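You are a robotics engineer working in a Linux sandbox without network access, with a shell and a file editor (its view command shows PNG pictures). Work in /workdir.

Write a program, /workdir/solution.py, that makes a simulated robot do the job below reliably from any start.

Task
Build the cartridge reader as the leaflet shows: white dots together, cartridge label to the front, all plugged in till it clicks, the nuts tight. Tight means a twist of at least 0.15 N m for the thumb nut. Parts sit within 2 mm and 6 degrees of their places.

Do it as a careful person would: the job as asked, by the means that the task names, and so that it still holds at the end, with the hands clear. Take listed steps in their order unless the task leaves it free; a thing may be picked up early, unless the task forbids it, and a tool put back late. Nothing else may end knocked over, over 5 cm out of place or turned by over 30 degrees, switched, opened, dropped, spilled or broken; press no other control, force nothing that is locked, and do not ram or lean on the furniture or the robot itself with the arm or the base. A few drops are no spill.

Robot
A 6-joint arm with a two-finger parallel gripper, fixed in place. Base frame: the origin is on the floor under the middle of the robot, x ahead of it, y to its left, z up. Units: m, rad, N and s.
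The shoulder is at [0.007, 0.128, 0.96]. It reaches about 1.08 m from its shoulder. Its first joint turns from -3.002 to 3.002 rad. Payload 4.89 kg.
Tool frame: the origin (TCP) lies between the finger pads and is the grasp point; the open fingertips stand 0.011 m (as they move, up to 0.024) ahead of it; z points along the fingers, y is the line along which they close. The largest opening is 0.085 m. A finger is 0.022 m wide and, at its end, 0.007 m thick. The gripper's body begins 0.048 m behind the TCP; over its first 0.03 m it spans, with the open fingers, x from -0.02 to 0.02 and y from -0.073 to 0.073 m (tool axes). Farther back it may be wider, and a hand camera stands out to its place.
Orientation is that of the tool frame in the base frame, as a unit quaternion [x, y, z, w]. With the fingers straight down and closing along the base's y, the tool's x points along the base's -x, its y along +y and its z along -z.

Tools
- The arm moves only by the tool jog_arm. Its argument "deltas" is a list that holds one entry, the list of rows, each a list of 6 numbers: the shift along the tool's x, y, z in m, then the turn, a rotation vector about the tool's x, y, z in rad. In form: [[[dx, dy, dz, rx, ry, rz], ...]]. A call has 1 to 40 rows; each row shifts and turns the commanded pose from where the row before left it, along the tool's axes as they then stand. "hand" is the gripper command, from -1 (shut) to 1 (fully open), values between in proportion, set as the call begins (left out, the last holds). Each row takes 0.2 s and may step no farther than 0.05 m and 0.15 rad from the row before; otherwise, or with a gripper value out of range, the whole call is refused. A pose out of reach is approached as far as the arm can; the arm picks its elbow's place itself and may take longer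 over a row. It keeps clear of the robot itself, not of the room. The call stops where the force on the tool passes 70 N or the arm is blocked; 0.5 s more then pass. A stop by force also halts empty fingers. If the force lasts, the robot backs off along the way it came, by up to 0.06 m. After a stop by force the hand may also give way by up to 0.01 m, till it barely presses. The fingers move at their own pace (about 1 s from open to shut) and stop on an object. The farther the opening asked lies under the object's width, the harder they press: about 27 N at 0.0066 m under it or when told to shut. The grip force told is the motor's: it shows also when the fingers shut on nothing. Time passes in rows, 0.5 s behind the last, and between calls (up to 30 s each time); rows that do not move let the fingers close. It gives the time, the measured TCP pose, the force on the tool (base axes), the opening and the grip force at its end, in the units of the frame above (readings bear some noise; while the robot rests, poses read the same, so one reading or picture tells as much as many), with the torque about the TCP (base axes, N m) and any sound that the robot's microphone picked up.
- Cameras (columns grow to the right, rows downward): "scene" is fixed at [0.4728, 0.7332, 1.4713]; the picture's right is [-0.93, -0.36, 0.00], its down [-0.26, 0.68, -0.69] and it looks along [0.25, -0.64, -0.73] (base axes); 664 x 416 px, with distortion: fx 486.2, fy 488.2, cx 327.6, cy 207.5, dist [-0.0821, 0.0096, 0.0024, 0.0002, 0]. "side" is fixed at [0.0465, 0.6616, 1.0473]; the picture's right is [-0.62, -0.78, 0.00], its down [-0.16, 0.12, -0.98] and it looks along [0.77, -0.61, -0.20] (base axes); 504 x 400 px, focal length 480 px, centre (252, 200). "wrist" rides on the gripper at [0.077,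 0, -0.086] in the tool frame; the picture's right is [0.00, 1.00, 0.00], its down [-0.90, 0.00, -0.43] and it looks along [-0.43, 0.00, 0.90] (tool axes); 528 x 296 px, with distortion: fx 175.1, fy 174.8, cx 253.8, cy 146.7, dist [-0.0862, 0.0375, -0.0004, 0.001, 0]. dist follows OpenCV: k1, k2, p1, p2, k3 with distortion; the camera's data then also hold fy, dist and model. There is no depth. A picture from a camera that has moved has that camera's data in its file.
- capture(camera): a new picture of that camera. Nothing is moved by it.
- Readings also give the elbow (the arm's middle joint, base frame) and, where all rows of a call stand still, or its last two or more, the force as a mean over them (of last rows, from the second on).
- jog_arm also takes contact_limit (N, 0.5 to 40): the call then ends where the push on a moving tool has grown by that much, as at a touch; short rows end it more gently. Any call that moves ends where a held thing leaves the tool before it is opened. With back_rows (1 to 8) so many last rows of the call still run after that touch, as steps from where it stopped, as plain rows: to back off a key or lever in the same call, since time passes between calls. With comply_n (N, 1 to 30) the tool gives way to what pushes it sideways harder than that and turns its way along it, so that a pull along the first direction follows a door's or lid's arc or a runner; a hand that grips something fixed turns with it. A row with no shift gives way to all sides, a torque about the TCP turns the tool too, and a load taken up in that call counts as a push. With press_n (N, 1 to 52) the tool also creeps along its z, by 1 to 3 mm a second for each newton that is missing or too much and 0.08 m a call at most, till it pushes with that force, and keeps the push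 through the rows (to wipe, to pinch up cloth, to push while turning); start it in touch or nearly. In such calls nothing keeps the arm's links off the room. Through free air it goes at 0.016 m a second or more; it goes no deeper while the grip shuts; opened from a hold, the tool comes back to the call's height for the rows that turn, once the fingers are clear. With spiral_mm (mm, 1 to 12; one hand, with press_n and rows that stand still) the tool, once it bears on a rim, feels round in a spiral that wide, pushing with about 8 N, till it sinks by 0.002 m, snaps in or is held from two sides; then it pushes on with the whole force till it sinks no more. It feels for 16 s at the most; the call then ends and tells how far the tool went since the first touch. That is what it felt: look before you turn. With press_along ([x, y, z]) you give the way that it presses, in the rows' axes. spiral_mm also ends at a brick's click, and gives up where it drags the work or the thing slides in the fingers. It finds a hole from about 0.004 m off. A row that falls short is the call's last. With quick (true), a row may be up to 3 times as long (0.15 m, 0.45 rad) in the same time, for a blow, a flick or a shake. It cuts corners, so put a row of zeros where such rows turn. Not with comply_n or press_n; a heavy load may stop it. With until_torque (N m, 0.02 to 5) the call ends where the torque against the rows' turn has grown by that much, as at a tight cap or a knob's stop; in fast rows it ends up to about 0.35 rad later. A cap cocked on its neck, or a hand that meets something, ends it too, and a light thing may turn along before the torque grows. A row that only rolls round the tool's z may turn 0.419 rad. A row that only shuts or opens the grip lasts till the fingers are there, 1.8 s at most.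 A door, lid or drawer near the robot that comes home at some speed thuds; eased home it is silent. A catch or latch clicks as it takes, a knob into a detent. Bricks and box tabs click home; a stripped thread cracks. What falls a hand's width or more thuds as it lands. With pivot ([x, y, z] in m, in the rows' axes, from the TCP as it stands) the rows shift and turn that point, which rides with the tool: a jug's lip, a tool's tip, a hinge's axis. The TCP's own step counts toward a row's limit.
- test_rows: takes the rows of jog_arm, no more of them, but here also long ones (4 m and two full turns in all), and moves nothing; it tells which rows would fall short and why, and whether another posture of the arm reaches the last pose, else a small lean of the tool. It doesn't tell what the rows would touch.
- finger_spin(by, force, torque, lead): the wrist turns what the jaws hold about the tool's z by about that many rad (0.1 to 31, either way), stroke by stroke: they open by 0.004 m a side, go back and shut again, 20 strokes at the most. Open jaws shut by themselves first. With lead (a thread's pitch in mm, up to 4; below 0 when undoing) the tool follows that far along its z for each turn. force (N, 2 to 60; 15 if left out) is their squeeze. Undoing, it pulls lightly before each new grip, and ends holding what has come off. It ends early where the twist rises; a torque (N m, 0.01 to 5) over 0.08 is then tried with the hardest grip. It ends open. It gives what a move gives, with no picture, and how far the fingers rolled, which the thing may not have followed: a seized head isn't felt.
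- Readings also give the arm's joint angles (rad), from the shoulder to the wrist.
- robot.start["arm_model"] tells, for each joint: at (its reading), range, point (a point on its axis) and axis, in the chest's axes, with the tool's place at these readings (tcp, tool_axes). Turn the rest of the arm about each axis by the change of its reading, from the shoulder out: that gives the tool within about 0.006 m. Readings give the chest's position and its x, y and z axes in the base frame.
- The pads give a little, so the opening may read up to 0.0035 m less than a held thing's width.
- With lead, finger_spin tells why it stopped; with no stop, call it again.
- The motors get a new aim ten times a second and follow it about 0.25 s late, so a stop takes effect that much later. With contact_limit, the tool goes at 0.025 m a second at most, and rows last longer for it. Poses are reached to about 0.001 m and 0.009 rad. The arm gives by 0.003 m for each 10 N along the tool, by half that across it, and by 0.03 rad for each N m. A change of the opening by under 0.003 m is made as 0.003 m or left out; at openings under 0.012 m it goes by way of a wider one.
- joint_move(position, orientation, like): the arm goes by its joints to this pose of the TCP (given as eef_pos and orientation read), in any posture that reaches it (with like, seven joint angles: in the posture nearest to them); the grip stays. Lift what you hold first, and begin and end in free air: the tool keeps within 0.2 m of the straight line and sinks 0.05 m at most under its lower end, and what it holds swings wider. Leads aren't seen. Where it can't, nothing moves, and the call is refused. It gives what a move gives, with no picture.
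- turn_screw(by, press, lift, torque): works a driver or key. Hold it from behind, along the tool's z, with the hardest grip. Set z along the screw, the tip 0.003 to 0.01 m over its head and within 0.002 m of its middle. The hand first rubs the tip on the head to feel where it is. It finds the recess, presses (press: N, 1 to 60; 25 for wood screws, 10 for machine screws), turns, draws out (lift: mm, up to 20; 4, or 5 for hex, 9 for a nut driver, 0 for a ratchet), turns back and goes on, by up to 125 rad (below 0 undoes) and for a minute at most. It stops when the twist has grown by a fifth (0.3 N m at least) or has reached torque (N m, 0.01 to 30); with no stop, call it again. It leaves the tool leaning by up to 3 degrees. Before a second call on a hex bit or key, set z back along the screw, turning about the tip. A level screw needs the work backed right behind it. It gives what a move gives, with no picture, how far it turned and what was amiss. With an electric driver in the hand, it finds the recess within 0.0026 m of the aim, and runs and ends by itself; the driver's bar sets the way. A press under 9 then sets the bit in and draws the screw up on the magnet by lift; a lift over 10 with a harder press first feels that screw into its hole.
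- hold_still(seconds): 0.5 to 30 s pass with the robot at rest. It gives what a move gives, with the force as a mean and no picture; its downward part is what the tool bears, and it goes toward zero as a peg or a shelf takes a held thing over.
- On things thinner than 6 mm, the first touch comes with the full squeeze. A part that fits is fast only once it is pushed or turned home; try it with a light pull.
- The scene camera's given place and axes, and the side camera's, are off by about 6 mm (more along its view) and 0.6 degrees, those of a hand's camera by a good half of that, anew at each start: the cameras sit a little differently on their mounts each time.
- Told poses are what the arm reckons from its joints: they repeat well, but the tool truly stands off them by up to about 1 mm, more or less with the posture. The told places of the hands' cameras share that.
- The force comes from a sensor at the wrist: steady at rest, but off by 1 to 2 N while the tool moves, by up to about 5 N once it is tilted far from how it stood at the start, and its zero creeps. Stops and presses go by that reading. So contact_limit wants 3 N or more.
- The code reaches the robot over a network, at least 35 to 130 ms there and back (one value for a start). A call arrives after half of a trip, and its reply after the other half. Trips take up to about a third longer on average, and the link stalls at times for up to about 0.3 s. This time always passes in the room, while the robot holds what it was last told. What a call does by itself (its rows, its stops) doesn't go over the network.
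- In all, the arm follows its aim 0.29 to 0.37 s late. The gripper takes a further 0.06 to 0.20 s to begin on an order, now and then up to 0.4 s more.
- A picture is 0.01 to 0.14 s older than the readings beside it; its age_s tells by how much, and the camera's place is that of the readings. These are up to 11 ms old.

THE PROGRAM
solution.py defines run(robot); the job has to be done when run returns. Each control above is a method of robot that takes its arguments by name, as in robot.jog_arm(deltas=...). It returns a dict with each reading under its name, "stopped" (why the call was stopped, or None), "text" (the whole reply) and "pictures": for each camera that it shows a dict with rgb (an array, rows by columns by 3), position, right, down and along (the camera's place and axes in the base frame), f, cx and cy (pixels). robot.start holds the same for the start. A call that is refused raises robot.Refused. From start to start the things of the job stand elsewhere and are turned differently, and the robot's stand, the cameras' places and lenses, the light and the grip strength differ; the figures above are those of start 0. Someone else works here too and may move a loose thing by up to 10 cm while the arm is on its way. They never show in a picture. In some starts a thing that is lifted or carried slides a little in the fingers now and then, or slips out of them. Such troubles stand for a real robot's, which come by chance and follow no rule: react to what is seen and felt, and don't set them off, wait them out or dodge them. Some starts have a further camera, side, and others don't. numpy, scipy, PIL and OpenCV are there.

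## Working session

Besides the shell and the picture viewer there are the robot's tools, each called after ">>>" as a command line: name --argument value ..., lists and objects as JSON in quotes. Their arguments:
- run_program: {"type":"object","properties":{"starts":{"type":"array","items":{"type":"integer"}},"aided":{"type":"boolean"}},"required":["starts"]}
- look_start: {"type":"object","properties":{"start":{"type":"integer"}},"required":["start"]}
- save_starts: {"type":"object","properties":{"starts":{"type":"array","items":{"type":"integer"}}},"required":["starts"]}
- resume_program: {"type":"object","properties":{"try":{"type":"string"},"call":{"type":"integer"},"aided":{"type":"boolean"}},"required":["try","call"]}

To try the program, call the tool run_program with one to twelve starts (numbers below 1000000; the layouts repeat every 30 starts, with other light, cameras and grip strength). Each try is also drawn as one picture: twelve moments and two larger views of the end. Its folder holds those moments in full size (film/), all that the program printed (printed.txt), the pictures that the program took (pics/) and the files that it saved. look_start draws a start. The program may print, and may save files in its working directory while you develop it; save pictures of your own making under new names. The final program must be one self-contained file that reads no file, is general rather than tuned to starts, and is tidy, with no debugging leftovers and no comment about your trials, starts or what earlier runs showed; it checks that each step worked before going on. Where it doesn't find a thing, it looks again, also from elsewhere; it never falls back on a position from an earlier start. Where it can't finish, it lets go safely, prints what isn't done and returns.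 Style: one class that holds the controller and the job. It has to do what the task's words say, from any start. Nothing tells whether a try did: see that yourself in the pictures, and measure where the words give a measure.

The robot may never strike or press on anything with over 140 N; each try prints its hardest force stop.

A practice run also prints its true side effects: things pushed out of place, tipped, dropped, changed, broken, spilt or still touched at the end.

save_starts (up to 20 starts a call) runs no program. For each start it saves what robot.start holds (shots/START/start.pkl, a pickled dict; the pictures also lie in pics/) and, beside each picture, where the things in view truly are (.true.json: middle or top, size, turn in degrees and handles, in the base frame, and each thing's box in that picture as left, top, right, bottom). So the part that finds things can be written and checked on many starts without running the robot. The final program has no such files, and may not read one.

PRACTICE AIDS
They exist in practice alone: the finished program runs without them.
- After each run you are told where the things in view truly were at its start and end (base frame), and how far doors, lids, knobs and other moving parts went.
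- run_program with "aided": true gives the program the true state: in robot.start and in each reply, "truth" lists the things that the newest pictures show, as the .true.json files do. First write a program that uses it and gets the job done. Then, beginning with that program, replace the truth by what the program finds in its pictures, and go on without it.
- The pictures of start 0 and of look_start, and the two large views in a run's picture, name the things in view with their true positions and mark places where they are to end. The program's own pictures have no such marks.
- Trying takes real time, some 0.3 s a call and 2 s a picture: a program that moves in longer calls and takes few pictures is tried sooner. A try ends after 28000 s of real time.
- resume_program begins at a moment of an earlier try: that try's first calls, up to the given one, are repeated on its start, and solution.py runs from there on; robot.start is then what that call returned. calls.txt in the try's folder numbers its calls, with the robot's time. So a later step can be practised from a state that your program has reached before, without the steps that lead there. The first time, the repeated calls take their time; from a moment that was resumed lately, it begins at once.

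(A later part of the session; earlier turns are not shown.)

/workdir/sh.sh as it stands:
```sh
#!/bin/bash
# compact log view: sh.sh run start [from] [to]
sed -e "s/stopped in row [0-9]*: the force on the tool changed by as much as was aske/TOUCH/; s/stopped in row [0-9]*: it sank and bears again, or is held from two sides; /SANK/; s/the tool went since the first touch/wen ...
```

>>> run_program --starts '[0,2,3,5,6,7,8,9,14,17,23,26]' --aided true

```text
start 0: the program ran to its end; ended at 838 s after 637 calls; force stops 0; side effects: none; picture: runs/023_start0/film.png
truly, at the start (base frame, m): spacer middle [0.648, 0.058, 0.749], turned 158.0 degrees; spacer middle [0.75, 0.329, 0.749], turned -7.0 degrees; spacer middle [0.64, 0.336, 0.749], turned -124.0 degrees; spacer middle [0.629, 0.142, 0.749], turned -65.0 degrees; reader board middle [0.875, 0.376, 0.771], turned 93.0 degrees; clear cover middle [0.85, -0.079, 0.761], turned -90.0 degrees; memory chip middle [0.745, 0.274, 0.748], turned -118.0 degrees; memory chip middle [0.63, 0.282, 0.748], turned 67.0 degrees; controller module middle [0.623, 0.393, 0.748], turned 81.0 degrees; display module middle [0.742, 0.37, 0.75], turned -172.0 degrees; thumb nut middle [0.745, -0.011, 0.75], turned -73.0 degrees; thumb nut middle [0.735, -0.059, 0.75], turned -90.0 degrees; thumb nut middle [0.675, -0.004, 0.75], turned -90.0 degrees; thumb nut middle [0.675, -0.059, 0.75], turned -90.0 degrees; menu knob middle [0.763, -0.192, 0.75], turned -162.0 degrees; game cartridge middle [0.735, -0.126, 0.773], turned -90.0 degrees
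truly, at the end (base frame, m): spacer middle [0.838, 0.212, 0.759], turned 151.0 degrees; spacer middle [0.734, 0.061, 0.759], turned -6.0 degrees; spacer middle [0.734, 0.211, 0.759], turned -122.0 degrees; spacer middle [0.838, 0.061, 0.759], turned -65.0 degrees; reader board middle [0.786, 0.136, 0.784], turned -90.0 degrees; clear cover middle [0.786, 0.136, 0.783], turned -90.0 degrees; memory chip middle [0.794, 0.178, 0.77], turned -90.0 degrees; memory chip middle [0.758, 0.178, 0.77], turned -90.0 degrees; controller module middle [0.794, 0.126, 0.775], turned -90.0 degrees; display module middle [0.756, 0.125, 0.774], turned -90.0 degrees; thumb nut middle [0.837, 0.061, 0.801], turned -74.0 degrees; thumb nut middle [0.733, 0.211, 0.801], turned -61.0 degrees; thumb nut middle [0.837, 0.211, 0.801], turned -78.0 degrees; thumb nut middle [0.733, 0.061, 0.801], turned -86.0 degrees; menu knob middle [0.774, 0.086, 0.8], turned 77.0 degrees; game cartridge middle [0.826, 0.136, 0.798], turned -90.0 degrees

start 2: the program ran to its end; ended at 524 s after 348 calls; force stops 0; side effects: none; picture: runs/023_start2/film.png
truly, at the start (base frame, m): spacer middle [0.574, 0.068, 0.749], turned -139.0 degrees; spacer middle [0.521, 0.0, 0.747], turned 109.0 degrees; spacer middle [0.542, 0.047, 0.749], turned 145.0 degrees; spacer middle [0.56, -0.017, 0.749], turned 77.0 degrees; reader board middle [0.762, 0.262, 0.768], turned -179.0 degrees; clear cover middle [0.777, -0.177, 0.761], turned 109.0 degrees; memory chip middle [0.635, 0.186, 0.748], turned -90.0 degrees; memory chip middle [0.53, 0.186, 0.748], turned -162.0 degrees; controller module middle [0.635, 0.261, 0.751], turned -90.0 degrees; display module middle [0.515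, 0.33, 0.748], turned -46.0 degrees; thumb nut middle [0.635, -0.104, 0.75], turned -90.0 degrees; thumb nut middle [0.635, -0.159, 0.75], turned -90.0 degrees; thumb nut middle [0.58, -0.115, 0.75], turned 25.0 degrees; thumb nut middle [0.565, -0.172, 0.75], turned 131.0 degrees; menu knob middle [0.687, -0.322, 0.747], turned -117.0 degrees; game cartridge middle [0.635, -0.226, 0.773], turned -90.0 degrees
truly, at the end (base frame, m): spacer middle [0.633, 0.111, 0.759], turned -82.0 degrees; spacer middle [0.737, 0.111, 0.759], turned 89.0 degrees; spacer middle [0.633, -0.039, 0.759], turned 149.0 degrees; spacer middle [0.737, -0.038, 0.759], turned 75.0 degrees; reader board middle [0.758, 0.245, 0.768], turned 180.0 degrees; clear cover middle [0.777, -0.177, 0.761], turned 109.0 degrees; memory chip middle [0.635, 0.186, 0.748], turned -90.0 degrees; memory chip middle [0.53, 0.186, 0.748], turned -162.0 degrees; controller module middle [0.635, 0.261, 0.751], turned -90.0 degrees; display module middle [0.515, 0.33, 0.748], turned -46.0 degrees; thumb nut middle [0.635, -0.104, 0.75], turned -90.0 degrees; thumb nut middle [0.635, -0.159, 0.75], turned -90.0 degrees; thumb nut middle [0.58, -0.115, 0.75], turned 25.0 degrees; thumb nut middle [0.565, -0.172, 0.75], turned 131.0 degrees; menu knob middle [0.687, -0.322, 0.747], turned -117.0 degrees; game cartridge middle [0.635, -0.226, 0.773], turned -90.0 degrees

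start 3: the program ran to its end; ended at 893 s after 670 calls; force stops 0; side effects: none; picture: runs/023_start3/film.png
truly, at the start (base frame, m): spacer middle [0.52, 0.039, 0.749], turned -3.0 degrees; spacer middle [0.495, 0.15, 0.749], turned 140.0 degrees; spacer middle [0.584, -0.022, 0.749], turned -87.0 degrees; spacer middle [0.468, 0.216, 0.747], turned -170.0 degrees; reader board middle [0.714, 0.356, 0.771], turned 11.0 degrees; clear cover middle [0.7, -0.129, 0.761], turned -90.0 degrees; memory chip middle [0.608, 0.199, 0.748], turned -163.0 degrees; memory chip middle [0.467, -0.005, 0.747], turned 12.0 degrees; controller module middle [0.585, 0.311, 0.751], turned -90.0 degrees; display module middle [0.489, 0.342, 0.75], turned 102.0 degrees; thumb nut middle [0.585, -0.054, 0.75], turned -90.0 degrees; thumb nut middle [0.569, -0.116, 0.75], turned -47.0 degrees; thumb nut middle [0.525, -0.054, 0.75], turned -90.0 degrees; thumb nut middle [0.525, -0.109, 0.75], turned -90.0 degrees; menu knob middle [0.495, -0.168, 0.751], turned -164.0 degrees; game cartridge middle [0.585, -0.176, 0.773], turned -90.0 degrees
truly, at the end (base frame, m): reader board middle [0.636, 0.086, 0.784], turned -90.0 degrees; clear cover middle [0.636, 0.086, 0.783], turned -90.0 degrees; memory chip middle [0.644, 0.128, 0.77], turned -90.0 degrees; memory chip middle [0.608, 0.128, 0.77], turned -90.0 degrees; controller module middle [0.644, 0.076, 0.774], turned -90.0 degrees; display module middle [0.606, 0.076, 0.774], turned -90.0 degrees; thumb nut middle [0.583, 0.011, 0.801], turned -88.0 degrees; thumb nut middle [0.688, 0.161, 0.801], turned -50.0 degrees; thumb nut middle [0.584, 0.161, 0.801], turned -90.0 degrees; thumb nut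 middle [0.687, 0.011, 0.801], turned -98.0 degrees; menu knob middle [0.624, 0.036, 0.8], turned -157.0 degrees; game cartridge middle [0.676, 0.086, 0.798], turned -90.0 degrees; reader base middle [0.635, 0.086, 0.772], turned -90.0 degrees; reader kit mat middle [0.625, 0.086, 0.746], turned -90.0 degrees; cartridge reader leaflet middle [0.98, 0.037, 0.873], turned -98.0 degrees

start 5: the program ran to its end; ended at 1039 s after 725 calls; force stops 0; side effects: none; picture: runs/023_start5/film.png
truly, at the start (base frame, m): spacer middle [0.616, 0.251, 0.745], turned 76.0 degrees; spacer middle [0.692, 0.079, 0.749], turned -76.0 degrees; spacer middle [0.754, -0.031, 0.749], turned -146.0 degrees; spacer middle [0.617, 0.086, 0.745], turned 0.0 degrees; reader board middle [0.881, 0.291, 0.768], turned -177.0 degrees; clear cover middle [0.862, -0.104, 0.761], turned 93.0 degrees; memory chip middle [0.744, 0.276, 0.748], turned 24.0 degrees; memory chip middle [0.648, 0.159, 0.748], turned -51.0 degrees; controller module middle [0.752, 0.351, 0.751], turned 119.0 degrees; display module middle [0.621, 0.336, 0.75], turned -4.0 degrees; thumb nut middle [0.716, -0.046, 0.75], turned -81.0 degrees; thumb nut middle [0.735, -0.109, 0.75], turned -90.0 degrees; thumb nut middle [0.675, -0.054, 0.75], turned -90.0 degrees; thumb nut middle [0.665, -0.115, 0.75], turned -169.0 degrees; menu knob middle [0.656, -0.194, 0.751], turned -163.0 degrees; game cartridge middle [0.735, -0.176, 0.773], turned -90.0 degrees
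truly, at the end (base frame, m): spacer middle [0.838, 0.012, 0.759], turned 80.0 degrees; spacer middle [0.836, 0.162, 0.759], turned -72.0 degrees; spacer middle [0.733, 0.011, 0.759], turned -117.0 degrees; spacer middle [0.732, 0.161, 0.759], turned 14.0 degrees; reader board middle [0.784, 0.085, 0.784], turned -89.0 degrees; clear cover middle [0.784, 0.085, 0.783], turned -89.0 degrees; memory chip middle [0.756, 0.127, 0.77], turned -89.0 degrees; memory chip middle [0.792, 0.128, 0.77], turned -89.0 degrees; controller module middle [0.792, 0.076, 0.774], turned -89.0 degrees; display module middle [0.755, 0.075, 0.774], turned -89.0 degrees; thumb nut middle [0.731, 0.16, 0.801], turned -83.0 degrees; thumb nut middle [0.835, 0.162, 0.801], turned -65.0 degrees; thumb nut middle [0.733, 0.01, 0.801], turned -85.0 degrees; thumb nut middle [0.837, 0.012, 0.801], turned -165.0 degrees; menu knob middle [0.773, 0.035, 0.8], turned -164.0 degrees; game cartridge middle [0.825, 0.086, 0.798], turned -89.0 degrees

start 6: the program ran to its end; ended at 961 s after 680 calls; force stops 0; side effects: none; picture: runs/023_start6/film.png
truly, at the start (base frame, m): spacer middle [0.794, 0.25, 0.749], turned -64.0 degrees; spacer middle [0.609, 0.073, 0.749], turned 31.0 degrees; spacer middle [0.59, 0.112, 0.749], turned -58.0 degrees; spacer middle [0.615, 0.191, 0.749], turned -36.0 degrees; reader board middle [0.807, 0.345, 0.769], turned -176.0 degrees; clear cover middle [0.813, -0.122, 0.761], turned 75.0 degrees; memory chip middle [0.697, 0.248, 0.748], turned -40.0 degrees; memory chip middle [0.603, 0.256, 0.748], turned 85.0 degrees; controller module middle [0.685, 0.311, 0.751], turned -90.0 degrees; display module middle [0.578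, 0.312, 0.748], turned 73.0 degrees; thumb nut middle [0.685, -0.054, 0.75], turned -90.0 degrees; thumb nut middle [0.685, -0.109, 0.75], turned -90.0 degrees; thumb nut middle [0.643, -0.064, 0.75], turned 134.0 degrees; thumb nut middle [0.625, -0.109, 0.75], turned -90.0 degrees; menu knob middle [0.613, -0.202, 0.751], turned 151.0 degrees; game cartridge middle [0.685, -0.176, 0.773], turned -90.0 degrees
truly, at the end (base frame, m): reader board middle [0.734, 0.088, 0.784], turned -90.0 degrees; clear cover middle [0.734, 0.088, 0.783], turned -90.0 degrees; memory chip middle [0.741, 0.13, 0.77], turned -90.0 degrees; memory chip middle [0.705, 0.13, 0.77], turned -90.0 degrees; controller module middle [0.742, 0.077, 0.774], turned -90.0 degrees; display module middle [0.704, 0.078, 0.774], turned -90.0 degrees; thumb nut middle [0.785, 0.163, 0.801], turned -82.0 degrees; thumb nut middle [0.681, 0.012, 0.801], turned -96.0 degrees; thumb nut middle [0.681, 0.162, 0.801], turned 134.0 degrees; thumb nut middle [0.785, 0.013, 0.801], turned -92.0 degrees; menu knob middle [0.722, 0.038, 0.8], turned 148.0 degrees; game cartridge middle [0.774, 0.088, 0.798], turned -90.0 degrees; reader base middle [0.733, 0.088, 0.772], turned -90.0 degrees; reader kit mat middle [0.725, 0.086, 0.746], turned -90.0 degrees; cartridge reader leaflet middle [1.077, 0.095, 0.873], turned -103.0 degrees

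start 7: the program ran to its end; ended at 1064 s after 779 calls; force stops 0; side effects: none; picture: runs/023_start7/film.png
truly, at the start (base frame, m): spacer middle [0.556, 0.042, 0.749], turned -160.0 degrees; spacer middle [0.517, 0.151, 0.745], turned -89.0 degrees; spacer middle [0.666, -0.026, 0.749], turned -166.0 degrees; spacer middle [0.516, 0.225, 0.746], turned 98.0 degrees; reader board middle [0.761, 0.371, 0.771], turned -93.0 degrees; clear cover middle [0.75, -0.079, 0.761], turned -90.0 degrees; memory chip middle [0.653, 0.251, 0.748], turned 18.0 degrees; memory chip middle [0.534, -0.012, 0.748], turned 90.0 degrees; controller module middle [0.635, 0.361, 0.751], turned -90.0 degrees; display module middle [0.521, 0.36, 0.75], turned -9.0 degrees; thumb nut middle [0.65, 0.015, 0.75], turned -37.0 degrees; thumb nut middle [0.635, -0.059, 0.75], turned -90.0 degrees; thumb nut middle [0.575, -0.004, 0.75], turned -90.0 degrees; thumb nut middle [0.575, -0.059, 0.75], turned -90.0 degrees; menu knob middle [0.528, -0.22, 0.747], turned 50.0 degrees; game cartridge middle [0.635, -0.126, 0.773], turned -90.0 degrees
truly, at the end (base frame, m): spacer middle [0.736, 0.059, 0.759], turned -80.0 degrees; spacer middle [0.632, 0.059, 0.759], turned -100.0 degrees; reader board middle [0.683, 0.134, 0.784], turned -90.0 degrees; clear cover middle [0.683, 0.135, 0.783], turned -90.0 degrees; memory chip middle [0.655, 0.176, 0.77], turned -90.0 degrees; memory chip middle [0.691, 0.176, 0.77], turned -89.0 degrees; controller module middle [0.691, 0.124, 0.775], turned -90.0 degrees; display module middle [0.653, 0.124, 0.774], turned -90.0 degrees; thumb nut middle [0.734, 0.21, 0.801], turned 24.0 degrees; thumb nut middle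 [0.63, 0.209, 0.801], turned -64.0 degrees; thumb nut middle [0.735, 0.06, 0.801], turned -83.0 degrees; thumb nut middle [0.631, 0.059, 0.801], turned -88.0 degrees; menu knob middle [0.671, 0.084, 0.8], turned 55.0 degrees; game cartridge middle [0.723, 0.134, 0.798], turned -89.0 degrees; reader base middle [0.683, 0.134, 0.772], turned -90.0 degrees; reader kit mat middle [0.675, 0.136, 0.746], turned -90.0 degrees

start 8: the program ran to its end; ended at 902 s after 690 calls; force stops 0; side effects: none; picture: runs/023_start8/film.png
truly, at the start (base frame, m): spacer middle [0.583, 0.178, 0.749], turned 121.0 degrees; spacer middle [0.631, 0.301, 0.749], turned -5.0 degrees; spacer middle [0.586, 0.086, 0.749], turned 23.0 degrees; spacer middle [0.648, 0.088, 0.749], turned -110.0 degrees; reader board middle [0.8, 0.401, 0.771], turned -90.0 degrees; clear cover middle [0.832, -0.025, 0.761], turned -69.0 degrees; memory chip middle [0.712, 0.353, 0.748], turned 97.0 degrees; memory chip middle [0.62, 0.166, 0.749], turned 107.0 degrees; controller module middle [0.567, 0.42, 0.749], turned -161.0 degrees; display module middle [0.704, 0.496, 0.75], turned -113.0 degrees; thumb nut middle [0.685, 0.046, 0.75], turned -90.0 degrees; thumb nut middle [0.685, -0.009, 0.75], turned -90.0 degrees; thumb nut middle [0.625, 0.046, 0.75], turned -90.0 degrees; thumb nut middle [0.625, -0.009, 0.75], turned -90.0 degrees; menu knob middle [0.635, -0.175, 0.747], turned 42.0 degrees; game cartridge middle [0.685, -0.076, 0.773], turned -90.0 degrees
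truly, at the end (base frame, m): spacer middle [0.685, 0.111, 0.759], turned 116.0 degrees; spacer middle [0.789, 0.112, 0.759], turned -6.0 degrees; reader board middle [0.737, 0.186, 0.784], turned -90.0 degrees; clear cover middle [0.737, 0.186, 0.783], turned -90.0 degrees; memory chip middle [0.745, 0.228, 0.77], turned -89.0 degrees; memory chip middle [0.709, 0.228, 0.772], turned -90.0 degrees; controller module middle [0.745, 0.176, 0.774], turned -89.0 degrees; display module middle [0.707, 0.176, 0.774], turned -89.0 degrees; thumb nut middle [0.789, 0.112, 0.801], turned -75.0 degrees; thumb nut middle [0.684, 0.261, 0.801], turned -58.0 degrees; thumb nut middle [0.788, 0.262, 0.801], turned -76.0 degrees; thumb nut middle [0.685, 0.111, 0.801], turned -82.0 degrees; menu knob middle [0.725, 0.136, 0.8], turned 42.0 degrees; game cartridge middle [0.777, 0.186, 0.798], turned -90.0 degrees; reader base middle [0.736, 0.186, 0.772], turned -90.0 degrees; reader kit mat middle [0.726, 0.186, 0.746], turned -90.0 degrees

start 9: the program ran to its end; ended at 1065 s after 779 calls; force stops 0; side effects: none; picture: runs/023_start9/film.png
truly, at the start (base frame, m): spacer middle [0.722, 0.254, 0.749], turned -12.0 degrees; spacer middle [0.698, 0.107, 0.749], turned 103.0 degrees; spacer middle [0.665, 0.244, 0.745], turned -140.0 degrees; spacer middle [0.683, -0.004, 0.749], turned -83.0 degrees; reader board middle [0.927, 0.281, 0.768], turned 168.0 degrees; clear cover middle [0.92, -0.132, 0.761], turned -36.0 degrees; memory chip middle [0.779, 0.262, 0.748], turned -177.0 degrees; memory chip middle [0.665, 0.126, 0.746], turned 99.0 degrees; controller module middle [0.698, 0.3, 0.751], turned 41.0 degrees; display module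 middle [0.667, 0.404, 0.748], turned 32.0 degrees; thumb nut middle [0.785, -0.054, 0.75], turned -90.0 degrees; thumb nut middle [0.785, -0.109, 0.75], turned -90.0 degrees; thumb nut middle [0.725, -0.054, 0.75], turned -90.0 degrees; thumb nut middle [0.738, -0.107, 0.75], turned 28.0 degrees; menu knob middle [0.744, -0.255, 0.747], turned -97.0 degrees; game cartridge middle [0.785, -0.176, 0.773], turned -90.0 degrees
truly, at the end (base frame, m): spacer middle [0.888, 0.012, 0.759], turned 23.0 degrees; spacer middle [0.784, 0.012, 0.759], turned -141.0 degrees; reader board middle [0.836, 0.087, 0.784], turned -90.0 degrees; clear cover middle [0.836, 0.087, 0.783], turned -90.0 degrees; memory chip middle [0.844, 0.129, 0.77], turned -90.0 degrees; memory chip middle [0.808, 0.129, 0.77], turned -90.0 degrees; controller module middle [0.844, 0.077, 0.774], turned -90.0 degrees; display module middle [0.806, 0.077, 0.774], turned -90.0 degrees; thumb nut middle [0.888, 0.012, 0.801], turned -83.0 degrees; thumb nut middle [0.783, 0.162, 0.801], turned -64.0 degrees; thumb nut middle [0.887, 0.162, 0.801], turned -82.0 degrees; thumb nut middle [0.784, 0.012, 0.801], turned 23.0 degrees; menu knob middle [0.824, 0.037, 0.8], turned -53.0 degrees; game cartridge middle [0.876, 0.087, 0.798], turned -90.0 degrees; reader base middle [0.835, 0.087, 0.772], turned -90.0 degrees; reader kit mat middle [0.825, 0.086, 0.746], turned -90.0 degrees

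start 14: the program ran to its end; ended at 796 s after 562 calls; force stops 0; side effects: none; picture: runs/023_start14/film.png
truly, at the start (base frame, m): spacer middle [0.59, 0.168, 0.749], turned 102.0 degrees; spacer middle [0.59, 0.059, 0.749], turned -150.0 degrees; spacer middle [0.595, -0.021, 0.749], turned 106.0 degrees; spacer middle [0.581, 0.009, 0.749], turned 100.0 degrees; reader board middle [0.804, 0.277, 0.768], turned -5.0 degrees; clear cover middle [0.8, -0.179, 0.761], turned -90.0 degrees; memory chip middle [0.685, 0.186, 0.748], turned -90.0 degrees; memory chip middle [0.587, 0.203, 0.748], turned -11.0 degrees; controller module middle [0.571, 0.284, 0.748], turned -76.0 degrees; display module middle [0.603, 0.351, 0.748], turned -179.0 degrees; thumb nut middle [0.685, -0.104, 0.75], turned -90.0 degrees; thumb nut middle [0.685, -0.159, 0.75], turned -90.0 degrees; thumb nut middle [0.625, -0.104, 0.75], turned -90.0 degrees; thumb nut middle [0.623, -0.142, 0.75], turned -168.0 degrees; menu knob middle [0.619, -0.294, 0.747], turned 29.0 degrees; game cartridge middle [0.685, -0.226, 0.773], turned -90.0 degrees
truly, at the end (base frame, m): spacer middle [0.684, 0.109, 0.759], turned 111.0 degrees; spacer middle [0.786, -0.043, 0.759], turned -144.0 degrees; spacer middle [0.682, -0.041, 0.759], turned 96.0 degrees; spacer middle [0.789, 0.107, 0.759], turned 99.0 degrees; reader board middle [0.735, 0.033, 0.784], turned -91.0 degrees; clear cover middle [0.735, 0.033, 0.786], turned -91.0 degrees; memory chip middle [0.744, 0.075, 0.77], turned -91.0 degrees; memory chip middle [0.708, 0.076, 0.77], turned -91.0 degrees; controller module middle [0.743, 0.023, 0.774], turned -91.0 degrees; display module middle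 [0.705, 0.024, 0.774], turned -91.0 degrees; thumb nut middle [0.685, -0.104, 0.75], turned -90.0 degrees; thumb nut middle [0.685, -0.159, 0.75], turned -90.0 degrees; thumb nut middle [0.625, -0.104, 0.75], turned -90.0 degrees; thumb nut middle [0.623, -0.142, 0.75], turned -168.0 degrees; menu knob middle [0.619, -0.294, 0.747], turned 29.0 degrees; game cartridge middle [0.685, -0.226, 0.773], turned -90.0 degrees

start 17: the program ran to its end; ended at 531 s after 378 calls; force stops 1, the hardest at 70 N; side effects: none; picture: runs/023_start17/film.png
truly, at the start (base frame, m): spacer middle [0.698, 0.081, 0.749], turned -60.0 degrees; spacer middle [0.694, 0.003, 0.749], turned -6.0 degrees; spacer middle [0.728, 0.251, 0.749], turned 25.0 degrees; spacer middle [0.743, 0.066, 0.749], turned -143.0 degrees; reader board middle [0.9, 0.351, 0.771], turned -90.0 degrees; clear cover middle [0.887, -0.067, 0.761], turned -98.0 degrees; memory chip middle [0.771, 0.259, 0.748], turned -178.0 degrees; memory chip middle [0.667, 0.285, 0.746], turned -125.0 degrees; controller module middle [0.785, 0.361, 0.751], turned -90.0 degrees; display module middle [0.671, 0.394, 0.748], turned 67.0 degrees; thumb nut middle [0.785, -0.004, 0.75], turned -90.0 degrees; thumb nut middle [0.785, -0.059, 0.75], turned -90.0 degrees; thumb nut middle [0.725, -0.004, 0.75], turned -90.0 degrees; thumb nut middle [0.71, -0.053, 0.75], turned 56.0 degrees; menu knob middle [0.704, -0.103, 0.751], turned 54.0 degrees; game cartridge middle [0.785, -0.126, 0.773], turned -90.0 degrees
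truly, at the end (base frame, m): spacer middle [0.887, 0.211, 0.759], turned -74.0 degrees; spacer middle [0.783, 0.212, 0.759], turned 2.0 degrees; spacer middle [0.887, 0.062, 0.759], turned 23.0 degrees; spacer middle [0.783, 0.061, 0.759], turned -159.0 degrees; reader board middle [0.9, 0.351, 0.771], turned -90.0 degrees; clear cover middle [0.887, -0.067, 0.761], turned -98.0 degrees; memory chip middle [0.849, 0.18, 0.758], turned -90.0 degrees; memory chip middle [0.847, 0.179, 0.764], turned -90.0 degrees; controller module middle [0.785, 0.361, 0.751], turned -90.0 degrees; display module middle [0.671, 0.394, 0.748], turned 67.0 degrees; thumb nut middle [0.785, -0.004, 0.75], turned -90.0 degrees; thumb nut middle [0.785, -0.059, 0.75], turned -90.0 degrees; thumb nut middle [0.725, -0.004, 0.75], turned -90.0 degrees; thumb nut middle [0.71, -0.053, 0.75], turned 56.0 degrees; menu knob middle [0.704, -0.103, 0.751], turned 54.0 degrees; game cartridge middle [0.785, -0.126, 0.773], turned -90.0 degrees

start 23: the program ran to its end; ended at 877 s after 612 calls; force stops 0; side effects: none; picture: runs/023_start23/film.png
truly, at the start (base frame, m): spacer middle [0.605, 0.159, 0.749], turned 72.0 degrees; spacer middle [0.604, 0.074, 0.749], turned 119.0 degrees; spacer middle [0.564, 0.189, 0.746], turned -97.0 degrees; spacer middle [0.586, 0.236, 0.749], turned 40.0 degrees; reader board middle [0.8, 0.351, 0.771], turned -90.0 degrees; clear cover middle [0.826, -0.079, 0.759], turned 165.0 degrees; memory chip middle [0.677, 0.259, 0.748], turned 22.0 degrees; memory chip middle [0.583, 0.306, 0.748], turned -21.0 degrees; controller module middle [0.685, 0.361, 0.751], turned -90.0 degrees; display module middle [0.589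, 0.368, 0.75], turned 67.0 degrees; thumb nut middle [0.685, -0.004, 0.75], turned -90.0 degrees; thumb nut middle [0.685, -0.059, 0.75], turned -90.0 degrees; thumb nut middle [0.644, 0.003, 0.75], turned 77.0 degrees; thumb nut middle [0.625, -0.059, 0.75], turned -90.0 degrees; menu knob middle [0.618, -0.223, 0.747], turned 131.0 degrees; game cartridge middle [0.685, -0.126, 0.773], turned -90.0 degrees
truly, at the end (base frame, m): spacer middle [0.674, 0.205, 0.759], turned 73.0 degrees; spacer middle [0.777, 0.213, 0.759], turned 112.0 degrees; spacer middle [0.684, 0.056, 0.759], turned 40.0 degrees; spacer middle [0.788, 0.063, 0.759], turned 37.0 degrees; reader board middle [0.731, 0.134, 0.784], turned -86.0 degrees; clear cover middle [0.731, 0.134, 0.783], turned -86.0 degrees; memory chip middle [0.736, 0.176, 0.77], turned -86.0 degrees; memory chip middle [0.7, 0.174, 0.77], turned -86.0 degrees; controller module middle [0.739, 0.124, 0.774], turned -86.0 degrees; display module middle [0.702, 0.122, 0.774], turned -86.0 degrees; thumb nut middle [0.787, 0.063, 0.801], turned -83.0 degrees; thumb nut middle [0.673, 0.205, 0.801], turned -63.0 degrees; thumb nut middle [0.777, 0.212, 0.801], turned 81.0 degrees; thumb nut middle [0.683, 0.056, 0.801], turned -93.0 degrees; menu knob middle [0.722, 0.083, 0.8], turned 127.0 degrees; game cartridge middle [0.771, 0.137, 0.798], turned -86.0 degrees

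start 26: the program ran to its end; ended at 869 s after 644 calls; force stops 0; side effects: none; picture: runs/023_start26/film.png
truly, at the start (base frame, m): spacer middle [0.731, -0.024, 0.749], turned -39.0 degrees; spacer middle [0.682, 0.213, 0.749], turned -41.0 degrees; spacer middle [0.65, 0.098, 0.749], turned 165.0 degrees; spacer middle [0.638, 0.005, 0.749], turned 33.0 degrees; reader board middle [0.85, 0.301, 0.771], turned -90.0 degrees; clear cover middle [0.85, -0.129, 0.761], turned -90.0 degrees; memory chip middle [0.735, 0.236, 0.748], turned -90.0 degrees; memory chip middle [0.63, 0.242, 0.746], turned 88.0 degrees; controller module middle [0.648, 0.408, 0.75], turned 26.0 degrees; display module middle [0.742, 0.364, 0.75], turned -20.0 degrees; thumb nut middle [0.748, -0.067, 0.75], turned 179.0 degrees; thumb nut middle [0.735, -0.109, 0.75], turned -90.0 degrees; thumb nut middle [0.657, -0.056, 0.75], turned 9.0 degrees; thumb nut middle [0.675, -0.109, 0.75], turned -90.0 degrees; menu knob middle [0.646, -0.162, 0.751], turned -144.0 degrees; game cartridge middle [0.735, -0.176, 0.773], turned -90.0 degrees
truly, at the end (base frame, m): spacer middle [0.734, 0.011, 0.759], turned -31.0 degrees; spacer middle [0.734, 0.161, 0.759], turned 155.0 degrees; spacer middle [0.838, 0.161, 0.759], turned 39.0 degrees; reader board middle [0.786, 0.085, 0.784], turned -90.0 degrees; clear cover middle [0.786, 0.085, 0.783], turned -90.0 degrees; memory chip middle [0.794, 0.127, 0.77], turned -91.0 degrees; memory chip middle [0.758, 0.127, 0.77], turned -90.0 degrees; controller module middle [0.794, 0.074, 0.775], turned -90.0 degrees; display module middle [0.756, 0.075, 0.774], turned -90.0 degrees; thumb nut middle [0.837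, 0.01, 0.801], turned -174.0 degrees; thumb nut middle [0.838, 0.16, 0.801], turned -65.0 degrees; thumb nut middle [0.734, 0.161, 0.801], turned 4.0 degrees; thumb nut middle [0.733, 0.011, 0.801], turned -90.0 degrees; menu knob middle [0.774, 0.035, 0.8], turned -142.0 degrees; game cartridge middle [0.826, 0.085, 0.798], turned -90.0 degrees; reader base middle [0.786, 0.085, 0.772], turned -90.0 degrees
```

```bash
cd /workdir; for s in 0 2 3 5 6 7 8 9 14 17 23 26; do echo "== $s: $(grep -c . runs/023_start$s/out.txt) lines; $(grep -E 'Another try|NOT ACC|FINISHED|Not fin|Traceback' runs/023_start$s/out.txt | cut -c1-90 | tr '\n' '|')"; done
```

```text
== 0: 237 lines; FINISHED|
== 2: 125 lines; Another try at the board: it slipped out of the fingers.|   NOT ACCEPTED -2.3 [(array([ 74., 209.,  24.]), 180.0, 4)]|Another try at the board: the grip missed it.|   NOT ACCEPTED -2.4 [(array([ 74., 209.,  24.]), 180.0, 4)]|Another try at the board: the grip missed it.|   NOT ACCEPTED -2.4 [(array([ 74., 209.,  24.]), 180.0, 4)]|Another try at the board: the fingers met something.|   NOT ACCEPTED -2.3 [(array([ 74., 209.,  24.]), 180.0, 4)]|Another try at the board: the fingers met something.|   NOT ACCEPTED -2.4 [(array([ 74., 209.,  24.]), 180.0, 4)]|Another try at the board: the fingers met something.|   NOT ACCEPTED -2.5 [(array([ 74., 209.,  24.]), 180.0, 4)]|Another try at the board: the fingers met something.|   NOT ACCEPTED -2.3 [(array([ 74., 209.,  24.]), 180.0, 4)]|Another try at the board: the fingers met something.|   NOT ACCEPTED -2.4 [(array([ 74., 209.,  24.]), 180.0, 4)]|Another try at the board: the fingers met something.|   NOT ACCEPTED -2.4 [(array([ 74., 209.,  24.]), 180.0, 4)]|Another try at the board: the fingers met something.|   NOT ACCEPTED -2.4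 [(array([ 74., 209.,  24.]), 180.0, 4)]|Not finished: the board couldn't be put in its place.|
== 3: 233 lines; FINISHED|
== 5: 257 lines; Another try at the spacer: the fingers met something.|   NOT ACCEPTED inf [(array([-167.,  167.,    2.]), 76.0, 0), (array([52., 76., 16.]), -73|FINISHED|
== 6: 237 lines; FINISHED|
== 7: 267 lines; FINISHED|
== 8: 251 lines; FINISHED|
== 9: 261 lines; Another try at the spacer: the grip missed it.|   NOT ACCEPTED inf [(array([-133.,   85.,    5.]), 9.0, 0), (array([-137.,   21.,    5.])|Another try at the chip: it slipped out of the fingers.|   NOT ACCEPTED inf [(array([-26., 120.,   4.]), -135.0, 0), (array([-169.,   38.,    2.])|FINISHED|
== 14: 178 lines; Another try at the spacer: the grip missed it.|   NOT ACCEPTED inf [(array([-144.,  131.,    6.]), 102.0, 0), (array([-144.,   22.,    6.|   NOT ACCEPTED inf [(array([-0., -4., 43.]), -91.0, 3)]|Not finished: the cover wasn't found.|
== 17: 144 lines; Another try at the board: the fingers met something.|   NOT ACCEPTED inf [(array([10., 42., 14.]), -90.0, 0), (array([-168.,  148.,    2.]), -1|   NOT ACCEPTED inf [(array([14., 43., 14.]), -90.0, 0), (array([12., 42., 20.]), -90.0, 1|Not finished: the chip wasn't found.|
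== 23: 228 lines; FINISHED|
== 26: 242 lines; FINISHED|
```

```bash
cd /workdir && ./sh.sh 023 2 | awk '/== step 5/,0' | head -70
```

```text
== step 5 after call 198 time 288 cpu 14
297 p73 found board [761.5 261.6 767.3] yaw -88.7 tilt 3.7 | err [-0.5 -0.4 -0.7] yaw 0 true tilt 4
310 p74 gripped board [761.5 261.6 767.3] yaw -88.7 tilt 3.7 | err [-0.5 -0.4 -0.7] yaw 0 true tilt 4 True 15.8 [ 0. 0. 0. -0. -0. 0.]
 313 #214 {} [762.2 221.8 848.9] [0.1, 0.9, -0.4] [-0.11, 0.02, -0.01] w0.0 ['stopped in row 4: the held thing left the tool; the commanded pose is ']
Another try at the board: it slipped out of the fingers.
328 p78 track base [-0.14 -0.07 -0.02] 0.4
328 p78 track base board [-0.06 0.08 0.02] -2.3
328 p78 sits board [684.5 36. 781.1] yaw 0.1 tilt 0.2 | err [ -73.5 -209. 13.1] yaw 90 true tilt 4 [ 0. -0. -2.3 0. ]
 NOT ACCEPTED -2.3 [(array([ 74., 209., 24.]), 180.0, 4)]
340 p79 gripped board [684.5 36. 781.1] yaw 0.1 tilt 0.2 | err [ -73.5 -209. 13.1] yaw 90 true tilt 4 True 0.0 [ 0. 0. 0. 0. -0. 180.]
Another try at the board: the grip missed it.
352 p83 track base [ 0.07 -0.08 -0.01] 0.2
352 p83 track base board [-0.06 0.09 0.01] -2.4
352 p83 sits board [684.6 36.1 781. ] yaw 0.1 tilt 0.2 | err [ -73.4 -208.9 13. ] yaw 90 true tilt 4 [ 0.1 -0. -2.4 0. ]
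 NOT ACCEPTED -2.4 [(array([ 74., 209., 24.]), 180.0, 4)]
364 p84 gripped board [684.6 36.1 781. ] yaw 0.1 tilt 0.2 | err [ -73.4 -208.9 13. ] yaw 90 true tilt 4 False 0.0 [ 4. 0. 0. 0. -0. 180.]
Another try at the board: the grip missed it.
376 p88 track base [ 0.07 -0.15 0.02] 0.3
376 p88 track base board [-0.15 0.09 -0.03] -2.4
376 p88 sits board [684.5 36. 781. ] yaw 0.1 tilt 0.2 | err [ -73.5 -209. 13. ] yaw 90 true tilt 4 [ 0.1 -0. -2.4 0. ]
 NOT ACCEPTED -2.4 [(array([ 74., 209., 24.]), 180.0, 4)]
Another try at the board: the fingers met something.
397 p93 track base [ 0.11 -0.03 0.01] 0.3
397 p93 track base board [-0.08 0.11 0.02] -2.3
397 p93 sits board [684.5 36.1 781.1] yaw 0.1 tilt 0.2 | err [ -73.5 -208.9 13.1] yaw 90 true tilt 4 [ 0. 0. -2.3 -0. ]
 NOT ACCEPTED -2.3 [(array([ 74., 209., 24.]), 180.0, 4)]
Another try at the board: the fingers met something.
418 p98 track base [ 0.02 -0.11 -0.03] 0.3
418 p98 track base board [-0.04 0.06 0.02] -2.4
418 p98 sits board [684.5 36.1 781. ] yaw 0.1 tilt 0.2 | err [ -73.5 -208.9 13. ] yaw 90 true tilt 4 [ 0.1 0. -2.4 -0. ]
 NOT ACCEPTED -2.4 [(array([ 74., 209., 24.]), 180.0, 4)]
Another try at the board: the fingers met something.
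439 p103 track base [-0. -0.12 -0.02] 0.3
439 p103 track base board [-0.07 0.05 0. ] -2.5
439 p103 sits board [684.5 35.9 780.9] yaw 0.0 tilt 0.3 | err [ -73.5 -209.1 12.9] yaw 90 true tilt 4 [ 0.1 -0. -2.5 0. ]
 NOT ACCEPTED -2.5 [(array([ 74., 209., 24.]), 180.0, 4)]
Another try at the board: the fingers met something.
459 p108 track base [0.12 0.08 0.02] 0.3
459 p108 track base board [-0.08 0.07 -0. ] -2.3
459 p108 sits board [684.5 36.2 781.1] yaw 0.1 tilt 0.3 | err [ -73.5 -208.8 13.1] yaw 90 true tilt 4 [ 0.1 0. -2.3 -0. ]
 NOT ACCEPTED -2.3 [(array([ 74., 209., 24.]), 180.0, 4)]
Another try at the board: the fingers met something.
480 p113 track base [ 0.09 0.01 -0.04] 0.2
480 p113 track base board [-0.08 0.1 0.04] -2.4
480 p113 sits board [684.5 36.4 781. ] yaw 0.1 tilt 0.2 | err [ -73.5 -208.6 13. ] yaw 90 true tilt 4 [ 0. 0. -2.4 -0. ]
 NOT ACCEPTED -2.4 [(array([ 74., 209., 24.]), 180.0, 4)]
Another try at the board: the fingers met something.
501 p118 track base [ 0.12 -0.09 -0.02] 0.4
501 p118 track base board [-0.04 0.07 0.02] -2.4
501 p118 sits board [684.6 36.3 781. ] yaw 0.1 tilt 0.3 | err [ -73.4 -208.7 13. ] yaw 90 true tilt 4 [ 0.1 0. -2.4 -0. ]
 NOT ACCEPTED -2.4 [(array([ 74., 209., 24.]), 180.0, 4)]
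Another try at the board: the fingers met something.
522 p123 track base [ 0.17 -0.31 -0.01] 0.3
522 p123 track base board [-0.01 0.19 0.05] -2.4
522 p123 sits board [684.7 36.1 781. ] yaw 0.1 tilt 0.2 | err [ -73.3 -208.9 13. ] yaw 90 true tilt 4 [ 0. -0. -2.4 0. ]
 NOT ACCEPTED -2.4 [(array([ 74., 209., 24.]), 180.0, 4)]
Not finished: the board couldn't be put in its place.
```

```bash
cd /workdir && ./sh.sh 023 17 | awk '/== step 5/,0' | head -24; echo; ./sh.sh 023 14 | awk '/== step 10/,0' | head -40; echo;  ./sh.sh 023 8 | awk '/== step 6/,/== step 8/'
```

```text
== step 5 after call 175 time 254 cpu 13
264 p67 found board [899.6 351.2 770.4] yaw -0.0 tilt 0.0 | err [-0.4 0.2 -0.6] yaw -0 true tilt 0
 276 #188 {lim: 6} [935.9 350.2 781.5] [-0.7, 0.3, 1.2] [-0.04, -0.08, 0.0] w26.4 ['stopped in row 13: the force on the tool changed by as much as was ask']
Another try at the board: the fingers met something.
289 p72 track base [-0.12 -0.03 0.03] 0.4
289 p72 track base board [-0.21 0.12 0.08] -2.0
289 p72 sits board [834.8 136.6 781.2] yaw 0.0 tilt 0.7 | err [ -65.2 -214.4 10.2] yaw 0 true tilt 0 [ 0.2 0. -2. -0. ]
289 p72 done board [834.3 136.5 783.2] yaw 0.0 tilt 0.0 | err [ -65.7 -214.5 12.2] yaw 0 true tilt 0
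== step 6 after call 200 time 289 cpu 14
298 p76 found chip [770.7 259.1 747.7] yaw -88.2 tilt 0.0 | err [-0.3 0.1 -0.3] yaw -0 true tilt 0
305 p77 still chip 0.8
311 p77 gripped chip [770.7 259.1 747.7] yaw -88.2 tilt 0.0 | err [-0.3 0.1 -0.3] yaw -0 true tilt 0 False 15.9 [ 6. 0. 1. -0. -14. 0.]
311 p78 first chip [0.2 0.5]
318 p78 set down chip [764. 299.2 747.7] yaw -88.2 tilt 0.0 | err [-7. 39.2 -0.3] yaw -0 true tilt 0
333 p82 found chip [763.7 299.5 747.8] yaw -88.3 tilt 0.0 | err [-0.3 -0.5 -0.2] yaw -0 true tilt 0
339 p83 still chip 0.8
345 p83 gripped chip [763.7 299.5 747.8] yaw -88.3 tilt 0.0 | err [-0.3 -0.5 -0.2] yaw -0 true tilt 0 True 15.9 [ 0. 0. 0. 0. 0. -0.]
345 p84 first chip [0. 0.3]
352 p85 slide chip [ 0. -0. 0. -0. -0. 0.]
355 p85 touch chip [ 0.1 0.2 -0.4 -0. 0. -0.1]
 357 #246 {P: 13} [842.4 178. 782.2] [-3.4, -0.2, 12.6] [-0.05, 0.04, 0.01] w15.9 []
357 p85 pressed chip [ 0.2 -0.1 12.1 0.1 0.1 -0.1]
 360 #247 {P: 24} [842.8 178. 782.1] [-4.0, 1.0, 23.2] [-0.11, 0.08, 0.01] w15.9 []
 362 #248 {P: 30} [843.3 178.1 782.2] [-5.1, -1.2, 30.4] [-0.07, 0.1, 0.01] w15.9 []

== step 10 after call 483 time 677 cpu 24
686 p160 found cover [ 799.8 -178.4 761. ] yaw 0.0 tilt 0.2 | err [-0.2 0.6 0. ] yaw 0 true tilt 0
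690 p161 still cover 1.0
695 p161 gripped cover [ 799.8 -178.4 761. ] yaw 0.0 tilt 0.2 | err [-0.2 0.6 0. ] yaw 0 true tilt 0 True 18.8 [ 0. 0. 0. 0. 0. 180.]
702 p162 slide cover [-0.4 -0.2 -0.1 0.2 -0.4 0. ]
 705 #504 {lim: 4} [776.1 37.3 850.7] [-1.3, -0.7, -1.6] [-0.09, -0.1, 0.06] w18.8 ['TOUCH']
705 p162 touch cover 35.7
 724 #505 {P: 8, sp: 3} [773.9 33.4 815.2] [13.3, -0.8, 4.5] [-0.2, -0.3, 0.58] w19.2 ['went: [-0.0018, -0.0035, -0.0009]']
724 p162 spiral cover [-3.6 -2. -0.2 -0.2 0.3 1.9]
738 p166 sits cover [734. 33.8 785.5] yaw -1.0 tilt 3.0 | err [-1. 0.8 -0.5] yaw -0 true tilt 3 [-0.4 -3.7 5.9 -1. ]
 NOT ACCEPTED inf [(array([-0., -4., 43.]), -91.0, 3)]
746 p171 survey
763 p177 survey
778 p183 survey
Not finished: the cover wasn't found.

== step 6 after call 211 time 284 cpu 15
292 p77 found chip [619.8 165.5 748.7] yaw -162.5 tilt 8.4 | err [-0.2 -0.5 -0.3] yaw 0 true tilt 7
301 p78 still chip 0.7
306 p78 gripped chip [619.8 165.5 748.7] yaw -162.5 tilt 8.4 | err [-0.2 -0.5 -0.3] yaw 0 true tilt 7 True 16.0 [-0. -0. 0. 0. 0. -0.]
306 p79 first chip [ 0.4 -0.1]
 313 #231 {lim: 4} [609.5 85.5 772. ] [0.0, 0.2, -0.1] [-0.02, 0.0, 0.03] w16.0 ['TOUCH']
313 p79 set down chip [609. 86. 747.4] yaw -162.5 tilt 0.0 | err [-11. -80. -1.6] yaw 0 true tilt 7
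348 p95 found chip [712.1 352.6 747.7] yaw -172.9 tilt 0.0 | err [ 0.1 -0.4 -0.3] yaw 0 true tilt 0
356 p96 still chip 0.7
361 p96 gripped chip [712.1 352.6 747.7] yaw -172.9 tilt 0.0 | err [ 0.1 -0.4 -0.3] yaw 0 true tilt 0 True 16.0 [ 0. 0. 0. 0. 0. 180.]
361 p97 first chip [-0.4 -1.9]
370 p98 slide chip [ 0.1 0.1 0. -0. -0. 0. ]
 373 #281 {lim: 4} [742.7 228.2 796.2] [0.4, 1.5, -0.8] [0.01, 0.03, 0.01] w16.0 ['TOUCH']
373 p98 touch chip [-0.4 0.3 -2.9 -0.2 0.3 -0.1]
 375 #282 {P: 13} [743.1 228.5 794.4] [-1.0, 1.0, 12.0] [-0.01, 0.02, -0.02] w16.0 []
375 p98 pressed chip [-0.1 0.7 -1.1 -0.4 0.2 0. ]
 377 #283 {P: 24} [743.1 228.9 793.5] [-4.8, 3.3, 23.9] [-0.11, 0.1, 0.0] w16.0 ['heard: snap']
391 p102 track base board [ 1.03 -0.54 -0.14] 0.3
391 p102 sits chip [743.5 227.4 769.8] yaw 0.1 tilt 0.0 | err [ 0.5 0.4 -0.2] yaw 0 true tilt 0 [-0. 0.3 0.3 -0. ]
391 p102 done chip [743.5 227.1 769.4] yaw 0.1 tilt 0.0 | err [ 0.5 0.1 -0.6] yaw 0 true tilt 0
== step 7 after call 296 time 391 cpu 18
391 p103 survey
417 p112 found chip [609.4 85.8 747.8] yaw -162.3 tilt 0.0 | err [ 0.4 -0.2 -0.2] yaw 1 true tilt 0
421 p113 still chip 0.7
426 p113 gripped chip [609.4 85.8 747.8] yaw -162.3 tilt 0.0 | err [ 0.4 -0.2 -0.2] yaw 1 true tilt 0 True 16.0 [-0. 0. 0. -0. 0. 0.]
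426 p114 first chip [0.3 0.3]
434 p115 slide chip [-0. 0. 0. -0. -0. -0.]
 437 #329 {lim: 4} [707.4 227.4 795. ] [-0.6, 2.4, -0.8] [0.13, 0.07, 0.01] w16.0 ['TOUCH']
437 p115 touch chip [-0.1 0.1 -2.6 -0.1 -0.1 0.2]
 439 #330 {P: 13} [707.6 227.7 793.6] [-3.6, 2.4, 12.9] [0.01, 0.19, 0.05] w16.0 []
439 p115 pressed chip [-0.4 -0.1 -1.2 0.1 -0.1 0.1]
 441 #331 {P: 24} [707.6 227.7 793.4] [-5.3, 2.6, 25.0] [-0.01, 0.24, 0.06] w16.0 []
 444 #332 {P: 30} [707.7 227.6 793.2] [-6.8, 2.5, 29.3] [-0.02, 0.24, 0.03] w16.0 []
 446 #333 {P: 36} [708. 227.8 792.8] [-8.3, 2.5, 35.8] [-0.09, 0.3, 0.04] w16.0 ['heard: snap']
 448 #334 {'hand': -0.47058823529411764} [707.9 227.9 793.9] [0.1, -0.4, -0.3] [0.07, 0.02, 0.01] w22.7 ['heard: pop']
460 p119 track base board [0.4 0.25 0.02] 0.3
460 p119 sits chip [707.5 227.2 771.2] yaw 0.1 tilt 0.0 | err [-0.5 0.2 -0.8] yaw 0 true tilt 0 [-0.4 -0.1 1.8 0. ]
460 p119 done chip [707.9 227.3 769.4] yaw 0.1 tilt 0.0 | err [-0.1 0.3 -2.6] yaw 0 true tilt 0
== step 8 after call 346 time 460 cpu 20
```

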